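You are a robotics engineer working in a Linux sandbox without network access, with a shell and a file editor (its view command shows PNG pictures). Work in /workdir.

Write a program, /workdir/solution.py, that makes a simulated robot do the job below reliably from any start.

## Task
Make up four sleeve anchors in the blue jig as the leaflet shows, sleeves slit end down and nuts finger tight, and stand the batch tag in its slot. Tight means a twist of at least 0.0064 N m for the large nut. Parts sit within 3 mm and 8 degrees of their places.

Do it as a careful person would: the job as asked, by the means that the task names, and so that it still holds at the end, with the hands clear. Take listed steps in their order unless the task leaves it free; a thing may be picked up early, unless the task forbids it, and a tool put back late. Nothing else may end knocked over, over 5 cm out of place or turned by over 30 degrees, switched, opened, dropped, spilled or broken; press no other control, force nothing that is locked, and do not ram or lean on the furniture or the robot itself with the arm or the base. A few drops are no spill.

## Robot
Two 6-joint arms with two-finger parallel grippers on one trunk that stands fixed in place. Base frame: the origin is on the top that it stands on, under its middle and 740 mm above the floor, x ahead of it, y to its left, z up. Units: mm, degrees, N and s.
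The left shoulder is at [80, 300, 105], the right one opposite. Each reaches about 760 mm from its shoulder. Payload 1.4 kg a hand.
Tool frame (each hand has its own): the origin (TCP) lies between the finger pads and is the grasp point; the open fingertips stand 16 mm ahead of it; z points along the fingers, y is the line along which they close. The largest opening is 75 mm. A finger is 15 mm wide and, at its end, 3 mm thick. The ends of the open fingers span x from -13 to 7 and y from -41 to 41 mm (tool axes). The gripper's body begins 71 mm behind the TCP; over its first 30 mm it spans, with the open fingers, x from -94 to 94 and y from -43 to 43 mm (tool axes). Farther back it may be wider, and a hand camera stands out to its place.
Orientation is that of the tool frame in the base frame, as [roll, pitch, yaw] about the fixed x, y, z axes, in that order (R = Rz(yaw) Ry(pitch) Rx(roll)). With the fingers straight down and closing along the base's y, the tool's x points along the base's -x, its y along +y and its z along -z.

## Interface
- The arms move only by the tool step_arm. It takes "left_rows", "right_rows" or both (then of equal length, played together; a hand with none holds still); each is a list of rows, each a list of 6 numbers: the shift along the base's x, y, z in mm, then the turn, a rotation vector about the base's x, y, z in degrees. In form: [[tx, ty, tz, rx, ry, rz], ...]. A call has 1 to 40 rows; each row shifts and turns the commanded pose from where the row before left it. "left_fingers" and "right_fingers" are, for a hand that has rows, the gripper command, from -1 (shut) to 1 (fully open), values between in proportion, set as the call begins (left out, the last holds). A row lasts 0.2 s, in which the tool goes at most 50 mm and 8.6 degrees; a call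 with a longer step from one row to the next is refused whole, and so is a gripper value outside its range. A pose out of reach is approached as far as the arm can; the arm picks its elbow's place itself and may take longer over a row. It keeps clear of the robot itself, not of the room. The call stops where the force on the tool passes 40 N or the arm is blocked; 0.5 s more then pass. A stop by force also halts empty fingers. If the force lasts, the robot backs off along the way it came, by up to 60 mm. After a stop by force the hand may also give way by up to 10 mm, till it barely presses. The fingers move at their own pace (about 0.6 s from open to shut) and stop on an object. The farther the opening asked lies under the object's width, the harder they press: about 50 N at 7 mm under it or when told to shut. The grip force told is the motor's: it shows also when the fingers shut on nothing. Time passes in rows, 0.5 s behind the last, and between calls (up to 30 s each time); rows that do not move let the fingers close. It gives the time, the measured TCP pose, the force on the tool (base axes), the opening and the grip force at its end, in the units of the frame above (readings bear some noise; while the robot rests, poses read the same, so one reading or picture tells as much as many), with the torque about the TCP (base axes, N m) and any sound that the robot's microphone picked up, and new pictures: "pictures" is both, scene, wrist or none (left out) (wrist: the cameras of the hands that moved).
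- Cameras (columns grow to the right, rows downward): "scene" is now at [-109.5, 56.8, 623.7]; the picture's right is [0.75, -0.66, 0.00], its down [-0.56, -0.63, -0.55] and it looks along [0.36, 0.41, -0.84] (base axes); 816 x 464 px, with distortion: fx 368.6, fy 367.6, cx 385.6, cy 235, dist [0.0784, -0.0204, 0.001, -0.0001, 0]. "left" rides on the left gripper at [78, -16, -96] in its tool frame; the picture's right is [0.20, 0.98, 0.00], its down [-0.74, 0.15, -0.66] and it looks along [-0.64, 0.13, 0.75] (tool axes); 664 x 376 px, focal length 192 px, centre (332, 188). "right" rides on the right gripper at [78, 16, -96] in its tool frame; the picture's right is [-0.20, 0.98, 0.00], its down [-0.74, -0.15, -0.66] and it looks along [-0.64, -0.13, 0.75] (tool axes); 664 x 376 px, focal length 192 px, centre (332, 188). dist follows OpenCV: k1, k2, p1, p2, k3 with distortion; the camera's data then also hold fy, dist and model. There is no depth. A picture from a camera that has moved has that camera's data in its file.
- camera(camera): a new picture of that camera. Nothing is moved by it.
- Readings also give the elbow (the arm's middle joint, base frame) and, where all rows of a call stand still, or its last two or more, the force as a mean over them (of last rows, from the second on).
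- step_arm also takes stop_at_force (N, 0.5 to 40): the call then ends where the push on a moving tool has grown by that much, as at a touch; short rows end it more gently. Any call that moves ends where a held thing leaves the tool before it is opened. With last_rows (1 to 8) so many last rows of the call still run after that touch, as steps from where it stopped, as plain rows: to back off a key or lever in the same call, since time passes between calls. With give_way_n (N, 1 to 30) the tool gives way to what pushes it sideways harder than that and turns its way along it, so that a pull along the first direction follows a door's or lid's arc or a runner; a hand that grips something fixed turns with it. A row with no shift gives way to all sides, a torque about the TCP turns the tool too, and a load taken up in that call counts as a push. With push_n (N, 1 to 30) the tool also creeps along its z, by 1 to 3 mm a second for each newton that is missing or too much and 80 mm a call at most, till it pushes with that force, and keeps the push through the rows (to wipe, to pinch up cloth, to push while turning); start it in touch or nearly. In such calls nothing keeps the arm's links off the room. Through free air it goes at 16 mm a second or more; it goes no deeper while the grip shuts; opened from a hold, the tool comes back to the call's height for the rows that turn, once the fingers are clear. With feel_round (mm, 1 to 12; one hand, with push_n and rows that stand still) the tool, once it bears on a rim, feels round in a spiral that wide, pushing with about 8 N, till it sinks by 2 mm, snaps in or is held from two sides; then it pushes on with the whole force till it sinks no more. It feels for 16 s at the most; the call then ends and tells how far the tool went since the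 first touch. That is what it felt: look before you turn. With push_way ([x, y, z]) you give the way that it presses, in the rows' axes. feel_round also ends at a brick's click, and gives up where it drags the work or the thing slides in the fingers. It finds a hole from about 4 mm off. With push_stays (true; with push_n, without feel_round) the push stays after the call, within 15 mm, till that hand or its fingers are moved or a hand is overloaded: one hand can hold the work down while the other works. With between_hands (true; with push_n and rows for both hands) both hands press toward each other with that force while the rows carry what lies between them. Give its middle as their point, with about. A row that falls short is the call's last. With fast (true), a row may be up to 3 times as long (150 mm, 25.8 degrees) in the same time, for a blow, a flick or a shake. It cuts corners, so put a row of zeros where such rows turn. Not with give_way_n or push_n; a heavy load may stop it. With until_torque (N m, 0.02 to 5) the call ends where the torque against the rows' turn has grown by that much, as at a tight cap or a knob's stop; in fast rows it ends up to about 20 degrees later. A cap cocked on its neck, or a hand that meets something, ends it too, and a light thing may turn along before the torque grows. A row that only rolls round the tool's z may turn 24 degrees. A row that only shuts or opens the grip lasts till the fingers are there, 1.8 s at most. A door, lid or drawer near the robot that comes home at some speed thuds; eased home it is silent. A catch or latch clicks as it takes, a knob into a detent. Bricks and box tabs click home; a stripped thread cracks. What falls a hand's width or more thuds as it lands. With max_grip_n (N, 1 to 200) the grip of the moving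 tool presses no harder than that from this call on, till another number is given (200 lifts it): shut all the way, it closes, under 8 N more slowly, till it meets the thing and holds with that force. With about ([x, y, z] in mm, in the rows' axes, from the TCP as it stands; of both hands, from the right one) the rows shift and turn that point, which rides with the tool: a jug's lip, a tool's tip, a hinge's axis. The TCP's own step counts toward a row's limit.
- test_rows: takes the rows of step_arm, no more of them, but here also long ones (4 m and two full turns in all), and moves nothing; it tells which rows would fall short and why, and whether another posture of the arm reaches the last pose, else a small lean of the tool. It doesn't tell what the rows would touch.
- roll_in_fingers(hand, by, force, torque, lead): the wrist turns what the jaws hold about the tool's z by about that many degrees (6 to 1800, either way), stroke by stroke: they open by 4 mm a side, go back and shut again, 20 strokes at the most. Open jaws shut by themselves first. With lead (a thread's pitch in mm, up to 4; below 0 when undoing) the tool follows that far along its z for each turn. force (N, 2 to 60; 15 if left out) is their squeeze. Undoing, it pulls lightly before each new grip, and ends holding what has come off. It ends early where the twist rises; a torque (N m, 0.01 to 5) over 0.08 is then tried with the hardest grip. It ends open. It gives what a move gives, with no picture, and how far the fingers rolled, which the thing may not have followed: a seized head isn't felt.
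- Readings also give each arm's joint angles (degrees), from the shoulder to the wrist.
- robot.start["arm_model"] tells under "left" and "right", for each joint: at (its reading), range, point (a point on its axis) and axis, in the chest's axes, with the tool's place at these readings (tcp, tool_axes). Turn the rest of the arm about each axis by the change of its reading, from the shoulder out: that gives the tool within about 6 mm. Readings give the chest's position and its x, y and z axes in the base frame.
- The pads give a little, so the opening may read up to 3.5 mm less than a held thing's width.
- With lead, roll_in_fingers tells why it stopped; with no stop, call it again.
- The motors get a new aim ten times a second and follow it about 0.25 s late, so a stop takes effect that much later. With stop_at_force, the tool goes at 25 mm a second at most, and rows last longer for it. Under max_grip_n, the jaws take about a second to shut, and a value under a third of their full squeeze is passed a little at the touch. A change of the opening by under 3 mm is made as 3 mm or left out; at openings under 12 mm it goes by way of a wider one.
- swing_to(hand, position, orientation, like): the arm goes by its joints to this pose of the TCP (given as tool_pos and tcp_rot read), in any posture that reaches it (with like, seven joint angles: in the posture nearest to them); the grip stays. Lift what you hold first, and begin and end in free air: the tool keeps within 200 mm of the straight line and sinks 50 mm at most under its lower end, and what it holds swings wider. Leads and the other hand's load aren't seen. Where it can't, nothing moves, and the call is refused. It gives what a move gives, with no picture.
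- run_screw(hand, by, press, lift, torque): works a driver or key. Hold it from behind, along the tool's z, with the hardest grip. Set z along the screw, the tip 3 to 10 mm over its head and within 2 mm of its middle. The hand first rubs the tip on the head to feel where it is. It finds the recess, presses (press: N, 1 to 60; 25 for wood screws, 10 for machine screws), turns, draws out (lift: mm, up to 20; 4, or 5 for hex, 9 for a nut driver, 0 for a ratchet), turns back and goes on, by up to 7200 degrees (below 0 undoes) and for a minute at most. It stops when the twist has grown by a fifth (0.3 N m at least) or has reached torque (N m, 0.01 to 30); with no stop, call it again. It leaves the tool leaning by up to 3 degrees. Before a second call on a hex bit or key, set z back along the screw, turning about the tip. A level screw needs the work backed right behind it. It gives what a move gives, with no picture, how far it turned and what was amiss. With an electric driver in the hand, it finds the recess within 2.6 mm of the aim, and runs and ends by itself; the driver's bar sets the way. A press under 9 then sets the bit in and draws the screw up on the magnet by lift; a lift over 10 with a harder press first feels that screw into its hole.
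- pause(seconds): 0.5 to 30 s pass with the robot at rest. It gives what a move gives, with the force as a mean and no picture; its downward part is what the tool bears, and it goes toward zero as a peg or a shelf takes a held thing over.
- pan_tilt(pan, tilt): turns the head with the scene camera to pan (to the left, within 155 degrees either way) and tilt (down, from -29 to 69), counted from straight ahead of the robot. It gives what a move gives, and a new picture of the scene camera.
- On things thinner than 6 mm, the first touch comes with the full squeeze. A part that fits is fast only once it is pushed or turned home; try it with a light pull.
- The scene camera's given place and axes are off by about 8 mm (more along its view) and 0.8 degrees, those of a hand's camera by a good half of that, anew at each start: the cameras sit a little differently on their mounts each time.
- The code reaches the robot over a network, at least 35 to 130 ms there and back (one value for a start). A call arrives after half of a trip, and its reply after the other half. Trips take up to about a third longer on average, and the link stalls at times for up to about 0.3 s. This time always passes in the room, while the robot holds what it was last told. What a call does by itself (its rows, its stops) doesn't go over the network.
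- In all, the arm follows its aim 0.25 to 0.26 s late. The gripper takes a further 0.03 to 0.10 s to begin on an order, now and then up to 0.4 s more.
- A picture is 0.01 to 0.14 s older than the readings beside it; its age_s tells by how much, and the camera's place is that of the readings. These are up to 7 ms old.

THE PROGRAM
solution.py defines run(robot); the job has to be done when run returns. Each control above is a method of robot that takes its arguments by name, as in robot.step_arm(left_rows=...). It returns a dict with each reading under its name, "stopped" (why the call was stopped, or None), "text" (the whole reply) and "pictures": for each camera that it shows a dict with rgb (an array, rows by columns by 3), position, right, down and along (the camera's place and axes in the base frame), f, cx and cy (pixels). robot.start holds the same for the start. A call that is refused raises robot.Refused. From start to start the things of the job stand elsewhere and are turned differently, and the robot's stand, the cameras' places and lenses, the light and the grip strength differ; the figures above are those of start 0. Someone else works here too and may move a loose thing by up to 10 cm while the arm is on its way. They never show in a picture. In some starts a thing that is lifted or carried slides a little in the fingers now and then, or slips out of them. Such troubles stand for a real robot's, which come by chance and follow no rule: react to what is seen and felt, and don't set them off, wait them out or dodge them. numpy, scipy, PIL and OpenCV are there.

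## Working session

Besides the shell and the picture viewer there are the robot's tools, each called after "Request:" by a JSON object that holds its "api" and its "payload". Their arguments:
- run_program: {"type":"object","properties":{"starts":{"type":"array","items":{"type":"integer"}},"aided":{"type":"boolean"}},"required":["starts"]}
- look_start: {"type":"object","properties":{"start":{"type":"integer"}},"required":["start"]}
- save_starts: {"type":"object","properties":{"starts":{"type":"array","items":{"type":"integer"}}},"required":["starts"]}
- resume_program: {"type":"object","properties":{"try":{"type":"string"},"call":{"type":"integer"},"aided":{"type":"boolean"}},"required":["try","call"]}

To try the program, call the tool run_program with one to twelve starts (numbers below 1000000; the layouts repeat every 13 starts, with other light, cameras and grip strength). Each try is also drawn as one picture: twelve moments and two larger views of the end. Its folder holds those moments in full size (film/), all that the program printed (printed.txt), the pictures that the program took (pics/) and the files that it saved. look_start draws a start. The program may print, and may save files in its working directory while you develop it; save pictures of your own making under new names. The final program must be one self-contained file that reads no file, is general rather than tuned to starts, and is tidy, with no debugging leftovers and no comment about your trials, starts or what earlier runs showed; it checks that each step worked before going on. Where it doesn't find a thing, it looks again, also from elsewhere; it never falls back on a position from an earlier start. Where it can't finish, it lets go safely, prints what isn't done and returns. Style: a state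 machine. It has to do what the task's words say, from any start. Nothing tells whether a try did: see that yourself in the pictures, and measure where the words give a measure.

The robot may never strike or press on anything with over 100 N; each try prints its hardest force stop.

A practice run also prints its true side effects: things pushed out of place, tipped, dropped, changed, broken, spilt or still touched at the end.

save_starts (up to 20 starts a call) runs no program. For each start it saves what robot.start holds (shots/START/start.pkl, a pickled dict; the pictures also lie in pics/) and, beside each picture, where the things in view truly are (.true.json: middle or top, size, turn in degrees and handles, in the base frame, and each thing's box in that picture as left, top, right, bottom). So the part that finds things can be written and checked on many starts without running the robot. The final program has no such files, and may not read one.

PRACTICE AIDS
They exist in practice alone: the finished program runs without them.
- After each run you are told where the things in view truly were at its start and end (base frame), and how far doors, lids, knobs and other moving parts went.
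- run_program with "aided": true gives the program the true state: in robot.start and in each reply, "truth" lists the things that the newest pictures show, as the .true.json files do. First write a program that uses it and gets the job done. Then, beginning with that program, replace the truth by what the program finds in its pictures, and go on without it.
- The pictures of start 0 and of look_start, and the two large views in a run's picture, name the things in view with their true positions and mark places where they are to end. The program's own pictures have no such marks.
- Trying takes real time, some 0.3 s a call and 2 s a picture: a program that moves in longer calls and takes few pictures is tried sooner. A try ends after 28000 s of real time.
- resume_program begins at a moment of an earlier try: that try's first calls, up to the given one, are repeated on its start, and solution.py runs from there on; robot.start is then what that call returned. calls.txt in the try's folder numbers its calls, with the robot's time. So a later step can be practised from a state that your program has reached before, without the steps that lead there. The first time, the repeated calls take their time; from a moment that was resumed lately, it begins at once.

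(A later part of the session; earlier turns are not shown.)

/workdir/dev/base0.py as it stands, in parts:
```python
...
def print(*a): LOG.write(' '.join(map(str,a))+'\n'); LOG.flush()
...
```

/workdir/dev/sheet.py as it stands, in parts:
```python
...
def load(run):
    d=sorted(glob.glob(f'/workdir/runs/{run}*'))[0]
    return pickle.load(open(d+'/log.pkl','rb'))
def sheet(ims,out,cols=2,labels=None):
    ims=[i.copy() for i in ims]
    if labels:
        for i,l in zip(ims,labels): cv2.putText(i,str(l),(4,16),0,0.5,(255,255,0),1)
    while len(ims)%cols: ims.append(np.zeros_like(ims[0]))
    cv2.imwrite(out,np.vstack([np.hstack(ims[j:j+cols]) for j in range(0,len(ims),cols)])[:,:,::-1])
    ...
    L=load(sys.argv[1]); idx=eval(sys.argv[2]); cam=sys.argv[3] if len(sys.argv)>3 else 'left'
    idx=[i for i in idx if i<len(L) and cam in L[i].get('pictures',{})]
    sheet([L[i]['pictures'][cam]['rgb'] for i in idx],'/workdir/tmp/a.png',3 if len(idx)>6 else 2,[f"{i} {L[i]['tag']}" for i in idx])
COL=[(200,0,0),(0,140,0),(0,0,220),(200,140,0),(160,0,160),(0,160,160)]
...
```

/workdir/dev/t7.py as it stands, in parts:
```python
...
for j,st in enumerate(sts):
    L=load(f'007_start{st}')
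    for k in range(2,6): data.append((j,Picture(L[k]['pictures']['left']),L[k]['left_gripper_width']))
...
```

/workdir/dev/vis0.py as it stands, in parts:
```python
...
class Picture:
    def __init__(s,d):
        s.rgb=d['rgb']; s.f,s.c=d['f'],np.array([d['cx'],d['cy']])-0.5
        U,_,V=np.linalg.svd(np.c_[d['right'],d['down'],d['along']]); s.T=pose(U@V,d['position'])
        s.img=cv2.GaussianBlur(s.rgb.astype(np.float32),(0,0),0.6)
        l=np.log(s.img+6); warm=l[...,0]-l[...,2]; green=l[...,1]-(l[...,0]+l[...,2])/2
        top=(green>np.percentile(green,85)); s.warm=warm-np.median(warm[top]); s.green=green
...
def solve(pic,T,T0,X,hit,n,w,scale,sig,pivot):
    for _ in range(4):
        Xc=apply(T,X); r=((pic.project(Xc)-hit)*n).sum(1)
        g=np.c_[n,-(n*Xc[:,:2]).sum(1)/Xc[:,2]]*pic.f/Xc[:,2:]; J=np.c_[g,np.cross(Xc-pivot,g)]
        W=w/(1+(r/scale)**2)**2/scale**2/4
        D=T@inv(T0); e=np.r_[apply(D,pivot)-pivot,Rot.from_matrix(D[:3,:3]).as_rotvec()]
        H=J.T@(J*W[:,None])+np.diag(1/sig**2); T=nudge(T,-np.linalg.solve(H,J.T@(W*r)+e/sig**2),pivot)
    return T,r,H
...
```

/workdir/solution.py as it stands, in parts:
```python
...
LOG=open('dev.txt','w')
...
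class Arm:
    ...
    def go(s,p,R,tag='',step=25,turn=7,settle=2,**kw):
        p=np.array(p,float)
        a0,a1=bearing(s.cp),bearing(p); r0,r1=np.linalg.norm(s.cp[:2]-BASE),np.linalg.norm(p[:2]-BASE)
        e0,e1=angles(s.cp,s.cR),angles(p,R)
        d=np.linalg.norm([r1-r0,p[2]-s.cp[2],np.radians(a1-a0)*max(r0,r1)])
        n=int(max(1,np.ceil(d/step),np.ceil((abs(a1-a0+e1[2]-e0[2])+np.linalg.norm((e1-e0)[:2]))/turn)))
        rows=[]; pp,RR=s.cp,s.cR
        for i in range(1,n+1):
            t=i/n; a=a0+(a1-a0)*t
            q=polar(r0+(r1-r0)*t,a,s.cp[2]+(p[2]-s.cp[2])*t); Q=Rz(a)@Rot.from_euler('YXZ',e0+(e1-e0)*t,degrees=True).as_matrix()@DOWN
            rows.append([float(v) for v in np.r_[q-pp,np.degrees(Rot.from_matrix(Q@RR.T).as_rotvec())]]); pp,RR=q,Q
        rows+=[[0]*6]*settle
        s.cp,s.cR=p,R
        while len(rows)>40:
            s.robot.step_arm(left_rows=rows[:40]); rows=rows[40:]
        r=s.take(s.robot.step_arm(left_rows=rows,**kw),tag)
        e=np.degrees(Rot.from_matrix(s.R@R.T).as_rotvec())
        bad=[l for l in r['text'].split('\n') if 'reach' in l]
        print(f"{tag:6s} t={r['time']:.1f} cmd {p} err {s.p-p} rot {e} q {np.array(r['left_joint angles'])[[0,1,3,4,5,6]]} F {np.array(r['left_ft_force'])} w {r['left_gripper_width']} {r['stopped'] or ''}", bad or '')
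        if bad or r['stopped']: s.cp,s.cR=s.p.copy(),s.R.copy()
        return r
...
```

```bash
mkdir -p /workdir/src; cd /workdir; cat > src/a_geo.py <<'E'
from collections import namedtuple

import cv2
import numpy as np
from numpy.linalg import inv, norm


# ---------------------------------------------------------------- rigid motions

def pose(x=0.0, y=0.0, z=0.0, rx=0.0, ry=0.0, rz=0.0):
    """4 x 4 matrix from a shift (mm) and a rotation vector (degrees)."""
    T = np.eye(4)
    T[:3, :3] = cv2.Rodrigues(np.radians([rx, ry, rz]))[0]
    T[:3, 3] = x, y, z
    return T


def turn_of(R):
    """Rotation vector (degrees) of a rotation by less than half a turn."""
    v = np.array([R[2, 1] - R[1, 2], R[0, 2] - R[2, 0], R[1, 0] - R[0, 1]]) / 2
    angle = np.arctan2(norm(v), (np.trace(R[:3, :3]) - 1) / 2)
    return np.degrees(v * angle / max(norm(v), 1e-12))


def six(T):
    return np.r_[T[:3, 3], turn_of(T)]


def frame(axes, origin):
    u, _, vt = np.linalg.svd(np.array(axes, float).T)
    T = pose(*origin)
    T[:3, :3] = u @ vt
    return T


def apply(T, points):
    return np.asarray(points, float) @ T[:3, :3].T + T[:3, 3]


def heading(v):
    return np.degrees(np.arctan2(v[1], v[0]))


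def wrap(angle, period=360):
    return (angle + period / 2) % period - period / 2


def hand_pose(point, yaw=0.0, lean=0.0):
    """Fingers down at a point, leaning outward towards the heading yaw."""
    return pose(*point, rz=yaw) @ pose(ry=180 - lean)


E
cat > src/b_vis.py <<'E'
# ---------------------------------------------------------------- shapes

def line(a, b, count):
    a, b = np.asarray(a, float), np.asarray(b, float)
    along = (np.arange(count)[:, None] + 0.5) / count
    return a + (b - a) * along, np.tile((b - a) / norm(b - a), (count, 1))


def circle(x, y, z, radius, count=20):
    a = np.arange(count) * 2 * np.pi / count
    return (np.c_[x + radius * np.cos(a), y + radius * np.sin(a), np.full(count, z)],
            np.c_[-np.sin(a), np.cos(a), np.zeros(count)])


class Marks:
    """Edges that lie on a surface and hide nothing."""

    def __init__(self, *edges):
        self.fixed = list(edges)
        self.corners = np.zeros((0, 3))

    def edges(self, eye):
        return self.fixed

    def hides(self, eye, points):
        return np.zeros(len(points), bool)


class Finger(Marks):
    """One jaw (side +1 or -1) in the tool frame."""

    def __init__(self, side, width):
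        def at(x, y, z):
            return [x, side * (width / 2 + y), z]

        tip, knee, root = at(7, 2.8, 16), at(7, 7.6, -10.9), at(7.4, 18.6, -38)
        edges = [line(tip, knee, 10), line(knee, root, 12), line(at(7, 0.4, 16), at(7, 2.4, 16), 2)]
        if side > 0 or width > 42:
            edges.append(line(at(-6, 0, 15), at(-41.3, 1.6, -25), 16))
        super().__init__(*edges)
        self.corners = np.array([at(7, 0, 16), tip, knee, root, at(-5, 0, 16), at(-5, 2.8, 16),
                                 at(7, 0, -60), at(8, 27, -60), at(-50, 2, -35), at(-50, 2, -60)])


class Box:
    def __init__(self, low, high):
        self.low, self.high = np.array(low, float), np.array(high, float)
        self.corners = np.array([[x, y, z] for x in (low[0], high[0]) for y in (low[1], high[1])
                                 for z in (low[2], high[2])], float)
        counts = np.maximum(2, (self.high - self.low) // 4).astype(int)
        self.fixed = [line(self.corners[i], self.corners[i + bit], count)
                      for bit, count in zip((4, 2), counts) for i in range(8)
                      if not i & bit and (i & 1 or low[2] == 0)]

    def edges(self, eye):
        return self.fixed

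    def hides(self, eye, points):
        ray = points - eye + 1e-9
        a, b = (self.low + 0.2 - eye) / ray, (self.high - 0.2 - eye) / ray
        enter, leave = np.minimum(a, b).max(1), np.maximum(a, b).min(1)
        return (enter < leave) & (enter < 1) & (leave > 0)


class Rod:
    """An upright cylinder; only the edges named in show are looked for."""

    def __init__(self, x, y, radius, bottom, top, show="top sides"):
        self.middle, self.radius, self.bottom, self.top = np.array([x, y], float), radius, bottom, top
        self.show = show
        self.corners = np.vstack([circle(x, y, z, radius)[0] for z in (bottom, top)])

    def edges(self, eye):
        found = [circle(*self.middle, z, self.radius)
                 for z, name in ((self.top, "top"), (self.bottom, "bottom")) if name in self.show]
        view = eye[:2] - self.middle
        for side in (1, -1) if "sides" in self.show else ():
            a = np.arctan2(view[1], view[0]) + side * np.arccos(min(1, self.radius / norm(view)))
            x, y = self.middle + self.radius * np.array([np.cos(a), np.sin(a)])
            found.append(line([x, y, self.bottom], [x, y, self.top], int((self.top - self.bottom) / 3) + 1))
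        return found

    def hides(self, eye, points):
        ray, start = points - eye + 1e-9, eye[:2] - self.middle
        a, b = (ray[:, :2] ** 2).sum(1), ray[:, :2] @ start
        root = np.sqrt(np.maximum(b * b - a * (start @ start - (self.radius - 0.2) ** 2), 0))
        low, high = (self.bottom - eye[2]) / ray[:, 2], (self.top - 0.2 - eye[2]) / ray[:, 2]
        enter = np.maximum((-b - root) / a, np.minimum(low, high))
        leave = np.minimum((-b + root) / a, np.maximum(low, high))
        return (enter < leave) & (enter < 1) & (leave > 0)


# ---------------------------------------------------------------- pictures

Fit = namedtuple("Fit", "pose hessian gradient score count")


class Picture:
    """An undistorted picture, with a map for each colour that is looked for."""

    def __init__(self, shot):
        self.f, self.centre = shot["f"], np.array([shot["cx"], shot["cy"]]) - 0.5
        self.given = frame([shot["right"], shot["down"], shot["along"]], shot["position"])
        self.rgb = shot["rgb"]
        if shot.get("dist") is not None:
            lens = np.array([[self.f, 0, self.centre[0]], [0, self.f, self.centre[1]], [0, 0, 1]])
            self.rgb = cv2.undistort(self.rgb, lens, np.array(shot["dist"], float))
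        self.smooth = cv2.GaussianBlur(self.rgb.astype(np.float32), (0, 0), 0.6)
        red, green, blue = np.log(self.smooth + 6).transpose(2, 0, 1)
        self.green = green - (red + blue) / 2
        table = self.green > np.percentile(self.green, 85)
        self.warm = red - blue - np.median((red - blue)[table])
        self.light = green - np.median(green[table])
        self.maps = {"wood": np.clip((self.warm - 0.2) / 0.3, 0, 1),
                     "blue": np.clip((-self.warm - 0.2) / 0.3, 0, 1),
                     "dark": np.clip((-self.light - 0.3) / 0.4, 0, 1) * np.clip((0.55 - abs(self.warm)) / 0.2, 0, 1)}
        self.clear = np.ones(self.warm.shape, np.float32)

    def project(self, points):
        return self.f * points[..., :2] / np.maximum(points[..., 2:], 1) + self.centre

    def sample(self, image, uv, border=cv2.BORDER_REPLICATE):
        uv = uv.astype(np.float32)
        return cv2.remap(image, uv[..., 0], uv[..., 1], cv2.INTER_LINEAR, borderMode=border)

    def silhouette(self, shapes, T):
        mask = np.zeros(self.warm.shape, np.uint8)
        for shape in shapes:
            corners = apply(T, shape.corners)
            corners = corners[corners[:, 2] > 5]
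            if len(corners) > 2:
                cv2.fillConvexPoly(mask, cv2.convexHull(np.int32(self.project(corners) * 16)), 1, shift=4)
        return mask.astype(np.float32)

    def cover(self, shapes, T, margin):
        """Rule out the pixels that these shapes take up."""
        self.clear *= 1 - cv2.dilate(self.silhouette(shapes, T), np.ones((2 * margin + 1,) * 2))

    def visible(self, shapes, T):
        """Edge points in view: on the model, in the picture, their normals and their shape."""
        eye = inv(T)[:3, 3]
        edges = [(x, d, np.full(len(x), k)) for k, shape in enumerate(shapes) for x, d in shape.edges(eye)]
        X, along, owner = map(np.concatenate, zip(*edges))
        seen = apply(T, X)
        uv = self.project(seen)
        size = np.array(self.warm.shape[::-1])
        keep = (seen[:, 2] > 20) & (uv > 4).all(1) & (uv < size - 5).all(1)
        keep &= self.sample(self.clear, uv[:, None])[:, 0] > 0.9
        raised = X + np.array([[0, 0, 2.5 * isinstance(shape, Marks)] for shape in shapes])[owner]
        for shape in shapes:
            keep &= ~shape.hides(eye, raised)
        along = self.project(apply(T, X + 0.1 * along)) - uv
        along /= norm(along, axis=1, keepdims=True) + 1e-12
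        return X[keep], uv[keep], along[keep, ::-1] * [1, -1], owner[keep]

    def profiles(self, image, uv, normal, reach, step):
        offsets = np.arange(-reach, reach + 0.01, step)
        across = offsets[None, :, None] * normal[:, None]
        along = normal[:, ::-1] * [1, -1]
        return offsets, sum(self.sample(image, (uv + k * along)[:, None] + across) for k in (-1, 0, 1)) / 3

    @staticmethod
    def peak(offsets, strength, spread):
        inner = strength[:, 1:-1]
        tops = (inner >= strength[:, :-2]) & (inner > strength[:, 2:])
        k = np.argmax(np.where(tops, inner * np.exp(-0.5 * (offsets[1:-1] / spread) ** 2), -1), 1) + 1
        a, b, c = (strength[np.arange(len(k)), k + i] for i in (-1, 0, 1))
        shift = np.clip(0.5 * (a - c) / np.minimum(a - 2 * b + c, -1e-9), -1, 1)
        return offsets[k] + shift * (offsets[1] - offsets[0]), b * tops.any(1)

    def match_outline(self, shapes, T, reach, colour):
        """Coarse: where the thing's colour ends, across its outline."""
        X, uv, normal, _ = self.visible(shapes, T)
        if len(X):
            inner, outer = self.sample(self.silhouette(shapes, T), np.stack([uv - 2 * normal, uv + 2 * normal], 1)).T
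            rim = abs(inner - outer) > 0.8
            X, uv, normal = X[rim], uv[rim], (normal * np.sign(inner - outer)[:, None])[rim]
        if not len(X):
            return X, uv, normal, np.zeros(0)
        offsets, values = self.profiles(self.maps[colour], uv, normal, reach + 3, 1.0)
        total = np.cumsum(values, 1)
        shift, strength = self.peak(offsets[3:-3] + 0.5, (2 * total[:, 3:-3] - total[:, :-6] - total[:, 6:]) / 3, reach)
        uv = uv + normal * shift[:, None]
        return X, uv, normal, (strength > 0.4) * self.sample(self.clear, (uv + 2 * normal)[:, None])[:, 0]

    def match_edges(self, shapes, T, reach):
        """Fine: the nearest edge. Where a block meets its shadow only the hue counts."""
        X, uv, normal, owner = self.visible(shapes, T)
        if not len(X):
            return X, uv, normal, np.zeros(0)
        offsets, values = self.profiles(self.smooth, uv, normal, reach + 1, 0.5)
        strength, weight = norm(values[:, 2:] - values[:, :-2], axis=2), np.ones(len(X))
        height = np.array([shape.high[2] if isinstance(shape, Box) else 0 for shape in shapes])[owner]
        foot = (X[:, 2] == 0) & (height > 0)
        if foot.any():
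            hue = self.profiles(self.warm, uv[foot], normal[foot], reach + 1, 0.5)[1]
            strength[foot] = 60 * abs(hue[:, 2:] - hue[:, :-2])
            tops = self.project(apply(T, np.c_[X[foot, :2], height[foot]]))
            weight[foot] = 0.5 * (abs(((tops - uv[foot]) * normal[foot]).sum(1)) > 4)
        shift, strength = self.peak(offsets[1:-1], strength, 0.6 * reach)
        return X, uv + normal * shift[:, None], normal, weight * np.clip((strength - 4) / 12, 0, 1)

    def fit(self, shapes, guess, spread, colour=None, coarse=(), fine=(3, 2.5, 2, 2)):
        """Pose of the shapes in the camera's frame, from a guess and its covariance."""
        T, prior = guess, inv(spread)
        for stage, reach in enumerate((*coarse, *fine)):
            X, hit, normal, weight = (self.match_outline(shapes, T, reach, colour) if stage < len(coarse)
                                      else self.match_edges(shapes, T, reach))
            scale, step = reach / 3, np.zeros(6)
            for _ in range(4):
                T = T @ pose(*step)
                seen = apply(T, X)
                miss = ((self.project(seen) - hit) * normal).sum(1)
                slope = np.c_[normal, -(normal * seen[:, :2]).sum(1) / seen[:, 2]] * self.f / seen[:, 2:] @ T[:3, :3]
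                J = np.c_[slope, np.radians(np.cross(X, slope))]
                trust = weight / (1 + (miss / scale) ** 2) ** 2 / (2 * scale) ** 2
                hessian, gradient = J.T @ (J * trust[:, None]), J.T @ (trust * miss)
                step = -np.linalg.solve(hessian + prior, gradient + prior @ six(inv(guess) @ T))
        score = (weight * np.exp(-0.5 * (miss / 0.6) ** 2)).sum() / max(len(X), 1)
        return Fit(T, hessian, gradient, score, len(X))

    def search(self, camera, block, colour, count=3):
        """Likely places (x, y, yaw) of a block of that colour, from a map of the table."""
        cell, half = 5, 36
        x, y = np.meshgrid(np.arange(-150, 700, cell), np.arange(-350, 950, cell))
        seen = apply(inv(camera), np.dstack([x, y, np.full(x.shape, 0.7 * block.high[2])]))
        uv = self.project(seen)
        known = self.sample(self.clear, uv, cv2.BORDER_CONSTANT) * (seen[..., 2] > 20)
        match = np.float32((2 * self.sample(self.maps[colour], uv) - 1) * known)
        u, v = np.meshgrid(*[np.arange(-half, half + 1) * cell] * 2)
        scores = []
        for yaw in np.radians(np.arange(0, 180, 6)):
            outside = np.maximum(abs(u * np.cos(yaw) + v * np.sin(yaw)) - block.high[0],
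                                 abs(v * np.cos(yaw) - u * np.sin(yaw)) - block.high[1])
            kernel = np.float32((outside < 0) - 0.6 * ((outside > 10) & (outside < 35)))
            scores.append(cv2.filter2D(match, -1, kernel, borderType=cv2.BORDER_CONSTANT) / (outside < 0).sum())
        best, turn, places = np.max(scores, 0), 6 * np.argmax(scores, 0), []
        while len(places) < count and best.max() > 0.6:
            k = np.unravel_index(best.argmax(), best.shape)
            places.append((x[k], y[k], turn[k]))
            best[np.hypot(x - x[k], y - y[k]) < 60] = 0
        return places


E
cat > src/c_arm.py <<'E'
# ---------------------------------------------------------------- the arm

JOINTS = [0, 1, 3, 4, 5, 6]
FRICTION = 0.33        # degrees by which a moving joint trails its command


class Chain:
    """Kinematics of the left arm as its readings give it."""

    def __init__(self, start):
        model, chest = start["arm_model"]["left"], np.array(start["chest position"])
        self.rest = np.array(model["at"])[JOINTS]
        self.low, self.high = np.array(model["range"])[JOINTS].T
        self.low[5], self.high[5] = self.low[5] + 6, self.high[5] - 6
        self.points = np.array(model["point"])[JOINTS] + chest
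        self.axes = np.array(model["axis"])[JOINTS]
        self.axes /= norm(self.axes, axis=1, keepdims=True)
        self.tool = frame(model["tool_axes"], model["tcp"] + chest)
        self.foot = self.points[0, :2]

    def links(self, q):
        T, links = np.eye(4), []
        for point, axis, angle in zip(self.points, self.axes, q - self.rest):
            T = T @ pose(*point, *axis * angle) @ pose(*-point)
            links.append(T)
        return np.array(links)

    def forward(self, q):
        return self.links(q)[-1] @ self.tool

    def inverse(self, goal, q):
        """Joint angles near q for a pose, or None where there are none."""
        for _ in range(25):
            links = self.links(q)
            T = links[-1] @ self.tool
            miss = np.r_[goal[:3, 3] - T[:3, 3], turn_of(goal @ inv(T))]
            if norm(miss) < 1e-3:
                return q
            axes = np.einsum("kij,kj->ki", links[:, :3, :3], self.axes)
            points = np.einsum("kij,kj->ki", links[:, :3, :3], self.points) + links[:, :3, 3]
            step = np.linalg.lstsq(np.c_[np.radians(np.cross(axes, T[:3, 3] - points)), axes].T, miss, rcond=None)[0]
            q = q + step * min(1, 25 / abs(step).max())
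        return None

    def margin(self, q):
        return -np.inf if q is None else min((q - self.low).min(), (self.high - q).min())


class Arm:
    """Moves the left arm through joint angles, making up for its sag and friction."""

    def __init__(self, robot):
        self.robot, self.chain = robot, Chain(robot.start)
        self.sag, self.drag = np.zeros(6), np.zeros(6)
        self.read(robot.start)
        self.command = self.q

    def read(self, reply):
        roll, pitch, yaw = reply["left_tcp_rot"]
        self.reply, self.width = reply, reply["left_gripper_width"]
        self.reading = pose(*reply["left_tool_pos"], rz=yaw) @ pose(ry=pitch) @ pose(rx=roll)
        self.q = self.chain.inverse(self.reading, np.array(reply["left_joint angles"])[JOINTS])

    def rows(self, commands):
        poses = [self.chain.forward(q) for q in (self.command, *commands)]
        return [np.r_[b[:3, 3] - a[:3, 3], turn_of(b @ inv(a))].tolist() for a, b in zip(poses, poses[1:])]

    def follow(self, path, free=True, rest=1, **options):
        """Run through a list of joint angles, one a row; free says that nothing is touched."""
        before, last, drag, commands = self.q, self.q, self.drag, []
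        for q in path:
            way = FRICTION * np.sign(q - last)
            drag = way + (drag - way) * np.exp(-abs(q - last) / 0.15)
            commands.append(np.clip(q + self.sag + drag, self.chain.low + 0.3, self.chain.high - 0.3))
            last = q
        self.read(self.robot.step_arm(left_rows=self.rows(commands) + [[0] * 6] * rest, **options))
        self.command = commands[-1] if commands else self.command
        if self.reply["stopped"] or "reach" in self.reply["text"]:
            self.command, self.drag = self.q + self.sag, np.zeros(6)
            return False
        lag = self.command - self.q
        if free:
            moved = 1 - np.exp(-(np.minimum(abs(self.q - before), 3) / 0.6) ** 2)
            self.sag = self.sag + 0.6 * moved * (lag - drag - self.sag)
            self.sag = np.clip(self.sag, lag - 1.3 * FRICTION, lag + 1.3 * FRICTION)
        self.drag = np.clip(lag - self.sag, -1.3 * FRICTION, 1.3 * FRICTION)
        return True

    def swing(self, goal, **options):
        """Go to joint angles with every joint turning evenly."""
        change = goal - self.q
        travel = norm(self.chain.forward(goal)[:3, 3] - self.reading[:3, 3])
        count = int(np.clip(max(abs(change).sum() / 6.5, travel / 25), 1, 38)) + 1
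        return self.follow([self.q + change * (k + 1) / count for k in range(count)], **options)

    def open(self, width, **options):
        return self.follow([], rest=3, left_fingers=width / 37.5 - 1, **options)


E
cat > src/d_world.py <<'E'
# ---------------------------------------------------------------- the world

HOLES = (-84, -28, 28, 84)
PEGS = (-62, -6, 50, 106)
SLOT = np.array([[-13.1, 124, 24.1], [-7.1, 124, 24.1], [-7.1, 177.1, 24.1], [-13.1, 177.1, 24.1]])
BLOCKS = {
    "jig": [Box([-23.5, -114, 0], [23.5, 114, 35.2]), Box([-23.5, -138.1, 0], [23.5, -113, 8.7]),
            Box([-23.5, 113, 0], [23.5, 184.5, 8.7]), Box([-18.5, 120.3, 8.7], [-2.5, 180.9, 24.1]),
            Marks(*(line(SLOT[k - 1], SLOT[k], (14, 2)[k % 2]) for k in range(4))),
            Marks(*(circle(0, y, 33.9, 8.26, 24) for y in HOLES))],
    "rack": [Box([-108, -52, 0], [108, 52, 34]),
             Marks(*(circle(x, y, 34, 9, 16) for x in HOLES for y in (30, -30)))],
    "board": [Box([-132, -56, 0], [132, 56, 14])]}
COLOURS = {"jig": "blue", "rack": "wood", "board": "wood"}


class World:
    """One Kalman filter for the arm's errors, the camera's mount and the three blocks."""

    BASE, BEND, OFFSET, MOUNT, PLAY = slice(0, 3), slice(3, 8), slice(8, 11), slice(11, 17), slice(17, 23)
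    PLACES = {"jig": slice(23, 26), "rack": slice(26, 29), "board": slice(29, 32)}
    PLAY_SPREAD = np.array([0.6, 0.6, 0.6, 0.2, 0.2, 0.2])

    def __init__(self, arm):
        self.arm = arm
        self.given_mount = inv(arm.reading) @ Picture(arm.reply["pictures"]["left"]).given
        self.x = np.zeros(32)
        self.P = np.diag(np.r_[8, 1.5, 1.5, [2.2] * 5, 1, 1, 4, [5] * 3, [0.45] * 3, self.PLAY_SPREAD, [1] * 9] ** 2)
        self.found, self.seen_from = set(), arm.reading

    def ends(self, x):
        """What lies before and behind the read chain, and the errors of its joints."""
        z, roll, pitch = x[self.BASE]
        foot = self.arm.chain.foot
        return (pose(*foot, z, roll, pitch) @ pose(*-foot), np.r_[0, x[self.BEND]],
                pose(*x[self.OFFSET]) @ pose(*x[self.PLAY]))

    def tool(self, x=None, q=None):
        base, bend, tip = self.ends(self.x if x is None else x)
        return base @ self.arm.chain.forward((self.arm.q if q is None else q) + bend) @ tip

    def joints(self, tool, near):
        """The joint readings at which the tool truly has that pose."""
        base, bend, tip = self.ends(self.x)
        q = self.arm.chain.inverse(inv(base) @ tool @ inv(tip), near + bend)
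        return None if q is None else q - bend

    def mount(self, x=None):
        return self.given_mount @ pose(*(self.x if x is None else x)[self.MOUNT])

    def camera(self, x=None):
        return self.tool(x) @ self.mount(x)

    def place(self, name, x=None):
        px, py, yaw = (self.x if x is None else x)[self.PLACES[name]]
        return pose(px, py, rz=yaw)

    def view(self, name, x):
        """Pose of a block, or of the hand, in the camera's frame."""
        return inv(self.mount(x)) if name == "hand" else inv(self.camera(x)) @ self.place(name, x)

    def linear(self, name, x):
        T = self.view(name, x)
        back = inv(T)
        return T, np.array([six(back @ self.view(name, x + 1e-3 * d)) for d in np.eye(len(x))]).T / 1e-3

    def moved(self):
        """Let the filter forget what a move of the arm may have changed."""
        step = six(inv(self.seen_from) @ self.arm.reading)
        keep = 0.9 * np.exp(-(norm(step[:3]) + 3 * norm(step[3:])) / 60)
        scale, noise = np.ones(len(self.x)), np.zeros(len(self.x))
        scale[self.PLAY], noise[self.PLAY] = keep, (1 - keep ** 2) * self.PLAY_SPREAD ** 2
        noise[self.PLACES["rack"]] = noise[self.PLACES["board"]] = 0.3, 0.3, 0.05
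        self.x, self.P = self.x * scale, self.P * np.outer(scale, scale) + np.diag(noise)
        self.seen_from = self.arm.reading

    def loosened(self, name, place):
        """State and covariance with a block put down anew at a rough place."""
        x, P, part = self.x.copy(), self.P.copy(), self.PLACES[name]
        x[part], P[part], P[:, part] = place, 0, 0
        P[part, part] = np.diag([30, 30, 12]) ** 2
        return x, P

    def measure(self, picture, name, shapes, x, P, coarse):
        T, J = self.linear(name, x)
        return picture.fit(shapes, T, J @ P @ J.T + 1e-3 * np.eye(6), COLOURS.get(name, "dark"), coarse)

    def absorb(self, name, fit):
        prior, start = inv(self.P), self.x
        for _ in range(2):
            T, J = self.linear(name, self.x)
            pull = J.T @ (fit.gradient + fit.hessian @ six(inv(fit.pose) @ T)) + prior @ (self.x - start)
            self.P = inv(prior + J.T @ fit.hessian @ J)
            self.x = self.x - self.P @ pull

    def fingers(self):
        return [Finger(side, self.arm.width) for side in (1, -1)]

    def see_fingers(self, picture):
        unsure = np.sqrt(np.diag(self.P)[self.MOUNT][:3]).max() > 2
        fits = [self.measure(picture, "hand", self.fingers(), self.x, self.P, coarse)
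                for coarse in ([(20, 14, 9, 6, 4), (10, 6, 4)] if unsure else [()])]
        fit = max(fits, key=lambda f: f.score)
        if fit.score > 0.55:
            self.absorb("hand", fit._replace(hessian=fit.hessian / 2, gradient=fit.gradient / 2))
        return fit

    def track(self, picture, name, shapes):
        """Correct the estimate from a block that is about where it was last seen."""
        fit = self.measure(picture, name, shapes, self.x, self.P, ())
        if fit.count < 60:
            return fit
        if fit.score < 0.55:
            fit = max(fit, self.measure(picture, name, shapes, self.x, self.P, (14, 9, 6, 4)), key=lambda f: f.score)
        if fit.score > 0.42:
            self.absorb(name, fit)
        return fit

    def find(self, picture, name, shapes):
        """Look for a block anywhere on the table."""
        options = []
        for px, py, yaw in picture.search(self.camera(), shapes[0], COLOURS[name]):
            for flip in (0, 180):
                if name in self.found and abs(wrap(yaw + flip - self.x[self.PLACES[name]][2])) > 90:
                    continue
                x, P = self.loosened(name, (px, py, yaw + flip))
                fit = self.measure(picture, name, shapes, x, P, (24, 16, 10, 6, 4))
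                options.append((fit.score * min(1, fit.count / 200), fit, x, P))
        if not options:
            return None
        worth, fit, x, P = max(options, key=lambda option: option[0])
        if worth > 0.42:
            self.x, self.P = x, P
            self.found.add(name)
            self.absorb(name, fit)
        return fit


E
cat > dev/off.py <<'E'
import sys,pickle,glob,time; sys.path[:0]=['dev','.']
import numpy as np
from sheet import sheet, plot
np.set_printoptions(precision=2,suppress=True,linewidth=200)
for f in sorted(glob.glob('/workdir/src/[a-y]_*.py')): exec(compile(open(f).read(),f,'exec'))
def draw(pic,items,s=2):
    im=cv2.resize(pic.rgb,None,fx=s,fy=s,interpolation=cv2.INTER_CUBIC)
    for k,(shapes,T) in enumerate(items):
        for p in pic.visible(shapes,T)[1]: cv2.circle(im,tuple(((p+.5)*s*16-8).round().astype(int).tolist()),12,[(255,0,0),(255,255,0),(0,255,255),(255,0,255)][k%4],-1,cv2.LINE_AA,4)
    return im
class FakeRobot:
    def __init__(s,start): s.start=start
E
cat > dev/t10.py <<'E'
exec(open('dev/off.py').read())
from sheet import load
BODY=[Box([-95,-75,-100],[10,75,-66])]
FULL={'jig':BLOCKS['jig'],'rack':BLOCKS['rack']+[Rod(u,30,6,34,107) for u in HOLES]+[Rod(u,-30,8,34,84) for u in HOLES],'board':BLOCKS['board']+[Rod(u,-28,12,23,25.5,'top') for u in PEGS]}
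ims=[]
for st in (0,3,6,9,11):
    L=load(f'007_start{st}'); arm=Arm(FakeRobot(L[0])); W=World(arm); print('start',st); t0=time.time(); out=[]
    for k,d in enumerate(L):
        if d['tag'] not in('finger','jig','bh','nh'): continue
        arm.read(d); pic=Picture(d['pictures']['left']); W.moved(); s=f'{k}:'
        if arm.width>25: f=W.see_fingers(pic); s+=f' h{f.score*100:.0f}'
        pic.cover(W.fingers()+BODY,W.view('hand',W.x),3)
        for n in FULL:
            if n in W.found: f=W.track(pic,n,FULL[n]); s+=f' {n[0]}{f.score*100:.0f}/{f.count}' if f.count>=60 else ''
            elif n=={'finger':'jig','jig':'jig','bh':'rack','nh':'board'}[d['tag']]: f=W.find(pic,n,FULL[n]); s+=f' FIND {n} {f.score*100:.0f}/{f.count}' if f else ' none'
        out.append(s)
        if k in(2,) and st in (0,6): ims.append(draw(pic,[(FULL[n],W.view(n,W.x)) for n in W.found],1)//2+np.uint8(pic.clear[...,None]*100))
    print('; '.join(out)); print(W.x,time.time()-t0)
sheet(ims,'tmp/a.png')
E
python3 dev/t10.py
```

```text
start 0
2: h95 FIND jig 59/435; 3: h95 j60/435; 4: h94 j60/435; 5: h96 j61/435; 6: j60/435; 7: j60/435; 9: h89 j60/286; 10: h92 j73/217; 11: h94 j59/403; 12: h93 j58/431; 13: h96 j59/430; 14: h93 j57/362; 15: h92 j59/413; 16: h96 j52/434; 17: h96 j59/433; 18: h91 j61/358; 19: h96 j58/435; 21: h93 FIND rack 56/753; 22: h96 r55/734; 23: h94 j63/75 r56/589; 24: h94 j71/193 r59/470; 25: h85 r53/685; 26: h95 r58/354; 29: h92 j58/108 FIND board 60/293; 30: h91 j43/67 b58/296; 31: h87 b58/271; 32: h96 j62/189 b64/269; 33: h95 b60/285; 34: h81 b63/327
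[ -6.91   0.03  -1.39   1.19   0.19   2.12  -0.98  -0.05  -0.47  -0.33  -7.17  -2.92  -4.88   6.8   -0.39  -0.55  -0.13   0.02  -0.07   0.01   0.04   0.02   0.04 201.9  308.95  -0.24 226.92  29.24
  24.14 177.93 603.1    2.25] 2.076030969619751
start 3
2: h47 FIND jig 65/434; 3: h49 j63/435; 4: h47 j64/434; 5: h58 j63/434; 6: j65/434; 7: j64/435; 9: h51 j62/288; 10: h43 j64/318; 11: h43 j68/403; 12: h88 j69/433; 13: h97 j70/429; 14: h94 j66/378; 15: h96 j70/426; 16: h96 j67/425; 17: h97 j67/434; 18: h86 j75/320; 19: h97 j62/434; 21: h93 FIND rack 58/402; 22: h97 r62/408; 23: h97 r66/608; 24: h96 j86/180 r60/352; 25: h93 r57/450; 26: h94; 29: h97 j64/70 FIND board 62/318; 30: h97 b60/317; 31: h97 b58/214; 32: h97 j69/201 b63/245; 33: h97 b63/236; 34: h91 b74/253
[ -1.04  -0.16  -0.97   1.32  -0.3   -3.15   1.52   0.48  -0.66   0.03  -4.64   0.42  -2.74 -12.86  -0.29  -0.04   0.18   0.17   0.16   0.04   0.12  -0.05  -0.03 226.49 312.68   0.51 197.47 104.22
  -5.57 199.13 595.8  357.82] 2.013827323913574
start 6
2: h97 FIND jig 68/439; 3: h96 j67/439; 4: h97 j67/439; 5: h98 j67/439; 6: j67/439; 7: j68/439; 9: h96 j61/373; 10: h96 j64/266; 11: h97 j70/316; 12: h97 j66/433; 13: h97 j69/429; 14: h92 j72/313; 15: h93 j66/400; 16: h96 j71/382; 17: h97 j68/430; 18: h93 j84/219; 19: h97 j67/440; 21: h92 j83/81 FIND rack 54/610; 22: h96 j72/101 r57/469; 23: h93 j74/156 r58/561; 24: h96 j88/213 r59/366; 25: h93 j71/83 r56/504; 26: h97 r56/530; 29: h93 FIND board 90/119; 30: h95 b96/87; 31: h93 b86/94; 32: h96 b86/123; 33: h95; 34: h86
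[ -1.34  -0.09  -1.07   1.14   0.07  -1.59   1.46  -2.64  -0.35   0.33  -4.87   1.58   2.69  -6.95  -0.2    0.2   -0.22   0.     0.     0.    -0.    -0.    -0.   218.9  215.37   0.67 205.71 -97.31
 342.97 150.4  483.86 355.21] 1.9580845832824707
start 9
2: h95 FIND jig 69/434; 3: h96 j70/434; 4: h96 j71/434; 5: h98 j70/434; 6: j69/434; 7: j71/434; 9: h88 j74/295; 10: h95 j86/205; 11: h96 j72/404; 12: h92 j74/434; 13: h95 j75/431; 14: h95 j71/368; 15: h90 j74/420; 16: h96 j71/434; 17: h96 j69/433; 18: h93 j78/363; 19: h95 j69/434; 21: h96 FIND rack 68/755; 22: h96 r68/768; 23: h94 j70/85 r71/734; 24: h96 j89/259 r72/602; 25: h94 r70/591; 26: h95 r78/206; 29: h96 j69/91 FIND board 68/286; 30: h93 b67/271; 31: h95 b81/245; 32: h93 j74/174 b86/203; 33: h96 b72/239; 34: h91 b71/267
[ -3.2    0.19  -0.99   1.28  -0.05  -0.14  -2.81   0.95  -0.26  -0.05  -5.51   2.1    0.51  -7.93   0.    -0.13  -0.18   0.08   0.07   0.14  -0.01   0.02   0.   212.92 304.08  -0.77 258.17  96.02
  33.93 211.85 591.88  31.21] 1.9950509071350098
start 11
2: h97 FIND jig 65/435; 3: h96 j65/435; 4: h96 j65/435; 5: h97 j66/435; 6: j66/435; 7: j65/435; 9: h92 j67/278; 10: h94 j67/276; 11: h95 j67/397; 12: h93 j68/432; 13: h96 j71/430; 14: h92 j69/357; 15: h95 j69/402; 16: h96 j71/416; 17: h96 j68/433; 18: h93 j77/320; 19: h96 j65/434; 21: h91 FIND rack 68/590; 22: h96 r64/621; 23: h93 r68/696; 24: h96 j87/188 r62/265; 25: h93 r64/694; 26: h96 r66/60; 29: h92 j71/84 FIND board 65/277; 30: h93 b66/275; 31: h90 b69/283; 32: h95 j70/192 b67/288; 33: h96 b66/327; 34: h84 b69/329
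[ -3.47  -0.06  -1.34   1.31   0.07  -0.19   1.29  -0.29  -0.35  -0.06  -5.96   2.05   1.78   2.36   0.1   -0.21   0.26   0.03  -0.06   0.03   0.01  -0.05   0.05 212.23 313.03   0.33 186.03  51.41
  28.56 166.19 648.31 342.71] 2.000410556793213
```

```bash
cd /workdir; python3 - <<'E'
s=open('src/d_world.py').read()
a=s.index("    def see_fingers"); b=s.index("    def track(")
s=s[:a]+'''    def see_fingers(self, picture):
        """Correct the camera's mount from the outline of the empty fingers."""
        fits = [self.measure(picture, "hand", self.fingers(), self.x, self.P, ())]
        if "hand" not in self.found:
            for shift in np.vstack([np.eye(3), -np.eye(3), np.zeros(3)]) * 8:
                x = self.x.copy()
                x[self.MOUNT][:3] += shift
                fits += [self.measure(picture, "hand", self.fingers(), x, self.P, coarse)
                         for coarse in ((20, 14, 9, 6, 4), (10, 6, 4))]
        fit = max(fits, key=lambda f: f.score)
        if fit.score > 0.78:
            self.found.add("hand")
            self.absorb("hand", fit._replace(hessian=fit.hessian / 2, gradient=fit.gradient / 2))
        return fit

'''+s[b:]
open('src/d_world.py','w').write(s)
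s=open('dev/t10.py').read().replace("for n in W.found],1)","for n in W.found-{'hand'}],1)")
open('dev/t10.py','w').write(s)
E
python3 dev/t10.py | cut -c1-150
cat > dev/hook.py <<'E'

# ---- development logging
import pickle, time
np.set_printoptions(precision=2, suppress=True, linewidth=220)
DEV = open('dev.txt', 'w'); LOG = []
def note(*a):
    DEV.write(' '.join(f'{v:.2f}' if isinstance(v, (float, np.floating)) else str(v) for v in a) + '\n'); DEV.flush()
class Spy:
    def __init__(s, robot):
        s.robot, s.start, s.Refused, s.n = robot, robot.start, robot.Refused, 0
        LOG.append(dict(n=0, call='start', kw={}, reply=s.strip(robot.start)))
    @staticmethod
    def strip(r):
        r = dict(r); r['pictures'] = {k: {a: b for a, b in v.items() if a != 'rgb'} for k, v in r.get('pictures', {}).items()}
        return r
    def __getattr__(s, name):
        def call(**kw):
            s.n += 1
            r = getattr(s.robot, name)(**kw)
            LOG.append(dict(n=s.n, call=name, kw=kw, reply=s.strip(r)))
            return r
        return call
def keep(**kw): LOG[-1].setdefault('dev', {}).update({k: (v.copy() if hasattr(v, 'copy') else v) for k, v in kw.items()})
def dump(): pickle.dump(LOG, open('log.pkl', 'wb'))
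E
cat > dev/x0.py <<'E'

BODY=[Box([-95,-75,-100],[10,75,-66])]
class Dev:
    def __init__(s,robot):
        s.robot=robot; s.arm=Arm(robot); s.W=World(s.arm); s.ch=s.arm.chain
        s.stock={k:[0,1,2,3] for k in ('bolt','sleeve','washer','nut')}; s.made=[]; s.held=None
    def shapes(s,n):
        if n=='rack': return BLOCKS[n]+[Rod(HOLES[i],30,6,34,107) for i in s.stock['bolt']]+[Rod(HOLES[i],-30,8,34,84) for i in s.stock['sleeve']]
        if n=='board': return BLOCKS[n]+[Rod(PEGS[i],-28,12,23,25.5,'top') for i in s.stock['washer']]
        return BLOCKS[n]+[Rod(0,HOLES[i],9,35,108,'') for i in s.made]
    def look(s,tag,find=()):
        W=s.W; r=s.arm.reply
        if 'left' not in r['pictures']: s.arm.follow([],rest=1,pictures='wrist'); r=s.arm.reply
        pic=Picture(r['pictures']['left']); W.moved(); t=f'  [{s.robot.n}] {tag}:'; before=W.tool()
        if s.held is None and s.arm.width>25: f=W.see_fingers(pic); t+=f' h{f.score*100:.0f}'
        pic.cover(W.fingers()+BODY,W.view('hand',W.x),3)
        if s.held is not None: pic.cover(s.held[0],W.view('hand',W.x)@s.held[1],5)
        for n in BLOCKS:
            if n in W.found: f=W.track(pic,n,s.shapes(n)); t+=f' {n[0]}{f.score*100:.0f}/{f.count}' if f.count>=60 else ''
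            elif n in find: f=W.find(pic,n,s.shapes(n)); t+=f' FIND {n} {f.score*100:.0f}/{f.count}' if f else ' none'
        note(t,'shift',six(W.tool()@inv(pose(*before[:3,3]))@inv(pose(0,0,0)@before@inv(pose(*before[:3,3]))))[3:],W.tool()[:3,3]-before[:3,3])
        keep(tag=tag,x=W.x,P=W.P,held=None if s.held is None else s.held[1]); return pic
    def q(s,T):
        near=s.ch.rest.copy(); near[0]=-heading(T[:2,3]-s.ch.foot); near[1:4]=(10,100,60); near[5]=wrap(heading(-T[:2,0])+near[0])
        q=s.W.joints(T,near)
        if s.ch.margin(q)<0.5: note('   !! margin',s.ch.margin(q),q,T[:3,3])
        return q
    def polar(s,r,a,z,lean=0,yaw=0):
        return hand_pose([*(s.ch.foot+r*np.array([np.cos(np.radians(a)),np.sin(np.radians(a))])),z],a+yaw,lean)
    def status(s,tag,T=None,point=(0,0,0)):
        r=s.arm.reply; now=s.W.tool()
        note(f'   {s.robot.n} {tag} at',apply(now,point),'err' ,None if T is None else apply(now,point)-apply(T,point),'F',r['left_ft_force'],'w',r['left_gripper_width'],r['left_finger_force'],r['stopped'] or '',[l for l in r['text'].split('\n') if 'reach' in l or 'sound' in l or 'heard' in l] or '')
    def swing(s,T,**kw):
        ok=s.arm.swing(s.q(T),**kw)
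        if not ok: s.status('swing stopped',T)
    def slide(s,T,step=12,**kw):
        now=s.W.tool(); d=T[:3,3]-now[:3,3]; w=turn_of(T@inv(now)); n=int(min(38,max(norm(d)/step,norm(w)/5)+1)); q=s.arm.q; path=[]
        for k in range(1,n+1):
            X=pose(0,0,0,*w*k/n)@now; X[:3,3]=now[:3,3]+d*k/n; q=s.W.joints(X,q); path.append(q)
        ok=s.arm.follow(path,**kw)
        if not ok: s.status('slide stopped',T)
    def settle(s,T,point=(0,0,0),tol=.4,tries=6):
        errs=[]
        for _ in range(tries):
            e=apply(s.W.tool(),point)-apply(T,point); errs.append(round(float(norm(e[:2])),1))
            if norm(e[:2])<tol and abs(e[2])<1.2: break
            s.slide(T,rest=0)
        note('   settle',errs)
    def survey(s,board=True):
        P=dict(pictures='wrist',rest=2)
        s.swing(s.polar(260,0,165,5)); s.swing(s.polar(170,10,150),**P); s.look('s',['jig'])
        s.swing(s.polar(170,-10,150,0,-50),left_fingers=.3,**P); s.look('s',['jig'])
        s.swing(s.polar(170,0,150,0,45),**P); s.look('s',['jig'])
        s.swing(s.polar(170,0,190,22,20),left_fingers=0,**P); s.look('s',['jig'])
        if board: s.swing(s.polar(250,65,200,15),**P); s.look('s',['board'])
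        s.swing(s.polar(270,-55,215,20),**P); s.look('s',['rack'])
E
cat > dev/x1.py <<'E'

def run(robot):
    D=Dev(Spy(robot)); W=D.W; P=dict(pictures='wrist',rest=2)
    try:
        D.survey(False)
        for kind,v,grip,length,radius in (('bolt',30,88,100,8),('sleeve',-30,68,76,8)):
          for hole in (0,1,2,3):
            i=min(D.stock[kind],key=lambda i:norm(apply(W.place('rack'),[HOLES[i],v,0])[:2]-D.ch.foot))
            at=lambda z:hand_pose(apply(W.place('rack'),[HOLES[i],v,z]),heading(apply(W.place('rack'),[HOLES[i],v,z])[:2]-D.ch.foot),22)
            note(kind,i,'->',hole)
            D.swing(at(185),left_fingers=0); D.slide(at(8+length+26),**P); D.look(kind+' above')
            D.slide(at(8+grip),step=8); D.settle(at(8+grip),tol=.6); D.look(kind+' around')
            D.arm.follow([],rest=5,left_fingers=-1,free=False,pictures='wrist'); D.status('gripped',at(8+grip))
            part=inv(W.tool())@W.place('rack')@pose(HOLES[i],v,8); part[1,3]=0
            D.stock[kind].remove(i); D.held=([Rod(0,0,radius,0,length)],part); D.look(kind+' gripped'); keep(kind=kind)
            up=W.tool(); D.slide(pose(z=40)@up,step=6,free=False); D.status('lifted')
            D.slide(pose(z=108)@up,step=20,**P); D.look(kind+' lifted'); tip=part[:3,3]
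            def to(z,yaw,dx=0):
                p=apply(W.place('jig'),[dx,HOLES[hole],z]); T=hand_pose(p,heading(p[:2]-D.ch.foot)+yaw,22)
                T[:3,3]+=p-apply(T,tip); return T
            top=35 if kind=='bolt' else 108
            if kind=='bolt': D.swing(to(118,15,50)); D.slide(to(60,35,50),step=20); D.slide(to(top+18,35),**P); yaw=35
            else: D.swing(to(top+22,15),**P); yaw=15
            D.look(kind+' high')
            D.slide(to(top+5,yaw),step=5); D.settle(to(top+5,yaw),tip); D.look(kind+' hover'); D.settle(to(top+4,yaw),tip)
            for z in (top+2,top,top-2,top-5,top-9):
                D.slide(to(z,yaw),free=z>top,rest=0); D.status(f'down {z}',to(z,yaw),tip)
            D.look(kind+' in')
            if apply(W.tool(),tip)[2]>top-4: note('FAILED'); D.slide(to(top+20,yaw)); return
            for z in ((16,12,8,5,2) if kind=='bolt' else (70,45,35,28,22,18,14)):
                D.slide(to(z,35),step=6,free=False); D.status(f'down {z}',to(z,35),tip)
                if apply(W.tool(),tip)[2]>z+3: break
            D.look(kind+' seated'); D.arm.open(37,free=False); D.held=None
            if kind=='bolt': D.made.append(hole)
            D.slide(to(135-grip,35),step=8,**P); D.look(kind+' placed'); D.slide(to(185-grip,20),step=20)
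    finally:
        dump()
E
cat > mk.sh <<'E'
#!/bin/bash
cd /workdir; cat src/[a-d]_*.py dev/hook.py dev/x0.py dev/$1.py > solution.py; python3 -m py_compile solution.py
E
chmod +x mk.sh; ./mk.sh x1
```

```text
start 0
2: h96 FIND jig 59/435; 3: h95 j60/435; 4: h94 j60/435; 5: h96 j61/435; 6: j60/435; 7: j60/435; 9: h88 j60/286; 10: h92 j73/217; 11: h93 j58/403; 12: 
[ -6.89   0.03  -1.39   1.19   0.19   2.12  -0.98  -0.05  -0.48  -0.32  -7.16  -2.92  -4.88   6.8   -0.39  -0.55  -0.13   0.02  -0.08   0.03   0.04   
  24.14 177.95 603.11   2.25] 2.227074384689331
start 3
2: h97 FIND jig 65/434; 3: h96 j63/435; 4: h96 j64/434; 5: h97 j63/434; 6: j65/434; 7: j64/435; 9: h95 j68/294; 10: h94 j64/324; 11: h92 j68/403; 12: 
[ -1.    -0.17  -0.97   1.37  -0.3   -3.2    1.58   0.56  -0.5    0.05  -4.9    0.57  -2.7  -12.91  -0.27  -0.1    0.19   0.15   0.17   0.02   0.12  -
  -5.53 198.99 595.85 357.85] 2.1958117485046387
start 6
2: h98 FIND jig 68/439; 3: h96 j67/439; 4: h97 j67/439; 5: h98 j67/439; 6: j67/439; 7: j68/439; 9: h96 j61/373; 10: h96 j64/266; 11: h97 j70/316; 12: 
[ -1.35  -0.08  -1.07   1.14   0.07  -1.59   1.46  -2.64  -0.35   0.33  -4.88   1.58   2.7   -6.95  -0.19   0.2   -0.22   0.     0.     0.    -0.    -
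 342.97 150.4  483.86 355.22] 2.030393123626709
start 9
2: h96 FIND jig 69/434; 3: h96 j70/434; 4: h96 j71/434; 5: h98 j69/434; 6: j69/434; 7: j71/434; 9: h88 j74/295; 10: h95 j87/205; 11: h96 j72/404; 12: 
[ -3.18   0.19  -1.     1.28  -0.05  -0.14  -2.82   0.95  -0.26  -0.05  -5.49   2.1    0.51  -7.94   0.    -0.13  -0.18   0.09   0.07   0.14  -0.01   
  33.93 211.86 591.89  31.21] 2.153075695037842
start 11
2: h97 FIND jig 65/435; 3: h96 j65/435; 4: h96 j65/435; 5: h97 j66/435; 6: j66/435; 7: j65/435; 9: h92 j67/278; 10: h94 j67/276; 11: h95 j68/397; 12: 
[ -3.47  -0.06  -1.34   1.31   0.07  -0.19   1.3   -0.29  -0.35  -0.06  -5.96   2.05   1.78   2.36   0.1   -0.21   0.26   0.03  -0.06   0.01   0.01  -
  28.56 166.18 648.31 342.71] 2.129132032394409
```

Request:
{"api": "run_program", "payload": {"starts": [0], "aided": true}}

```text
start 0: the program ran to its end; ended at 112 s after 74 calls; force stops 0; side effects: batch bolt is still touched; picture: runs/009_start0/film.png
truly, at the start (base frame, mm): long anchor bolt middle [305.0, 93.0, 58.0], turned 114.0 degrees; long slit sleeve middle [329.0, 38.0, 46.0], turned 124.0 degrees; large washer middle [297.0, 581.0, 24.0], turned 92.0 degrees; long anchor bolt middle [254.0, 70.0, 58.0], turned 114.0 degrees; long slit sleeve middle [278.0, 15.0, 46.0], turned 89.0 degrees; large washer middle [241.0, 578.0, 24.0], turned 92.0 degrees; long anchor bolt middle [203.0, 47.0, 58.0], turned 114.0 degrees; long slit sleeve middle [227.0, -8.0, 46.0], turned 149.0 degrees; large washer middle [185.0, 576.0, 24.0], turned 92.0 degrees; long anchor bolt middle [151.0, 24.0, 58.0], turned 114.0 degrees; long slit sleeve middle [176.0, -31.0, 46.0], turned 114.0 degrees; large washer middle [129.0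, 574.0, 24.0], turned 92.0 degrees; batch tag middle [70.0, 599.0, 42.0], turned 92.0 degrees; large nut middle [295.0, 637.0, 19.0], turned 92.0 degrees; large nut middle [239.0, 634.0, 19.0], turned 105.0 degrees; large nut middle [183.0, 632.0, 19.0], turned 118.0 degrees
truly, at the end (base frame, mm): long anchor bolt middle [305.0, 93.0, 58.0], turned 114.0 degrees; long slit sleeve middle [329.0, 38.0, 46.0], turned 124.0 degrees; large washer middle [297.0, 581.0, 24.0], turned 92.0 degrees; long anchor bolt middle [254.0, 70.0, 58.0], turned 114.0 degrees; long slit sleeve middle [278.0, 15.0, 46.0], turned 89.0 degrees; large washer middle [241.0, 578.0, 24.0], turned 92.0 degrees; long anchor bolt middle [215.0, 226.0, 58.0], turned -177.0 degrees; long slit sleeve middle [227.0, -8.0, 46.0], turned 149.0 degrees; large washer middle [185.0, 576.0, 24.0], turned 92.0 degrees; long anchor bolt middle [201.0, 277.0, 90.0], turned -139.0 degrees; long slit sleeve middle [176.0, -31.0, 46.0], turned 114.0 degrees; large washer middle [129.0, 574.0, 24.0], turned 92.0 degrees; batch tag middle [70.0, 599.0, 42.0], turned 92.0 degrees; large nut middle [295.0, 637.0, 19.0], turned 92.0 degrees; large nut middle [239.0, 634.0, 19.0], turned 105.0 degrees; large nut middle [183.0, 632.0, 19.0], turned 118.0 degrees
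```

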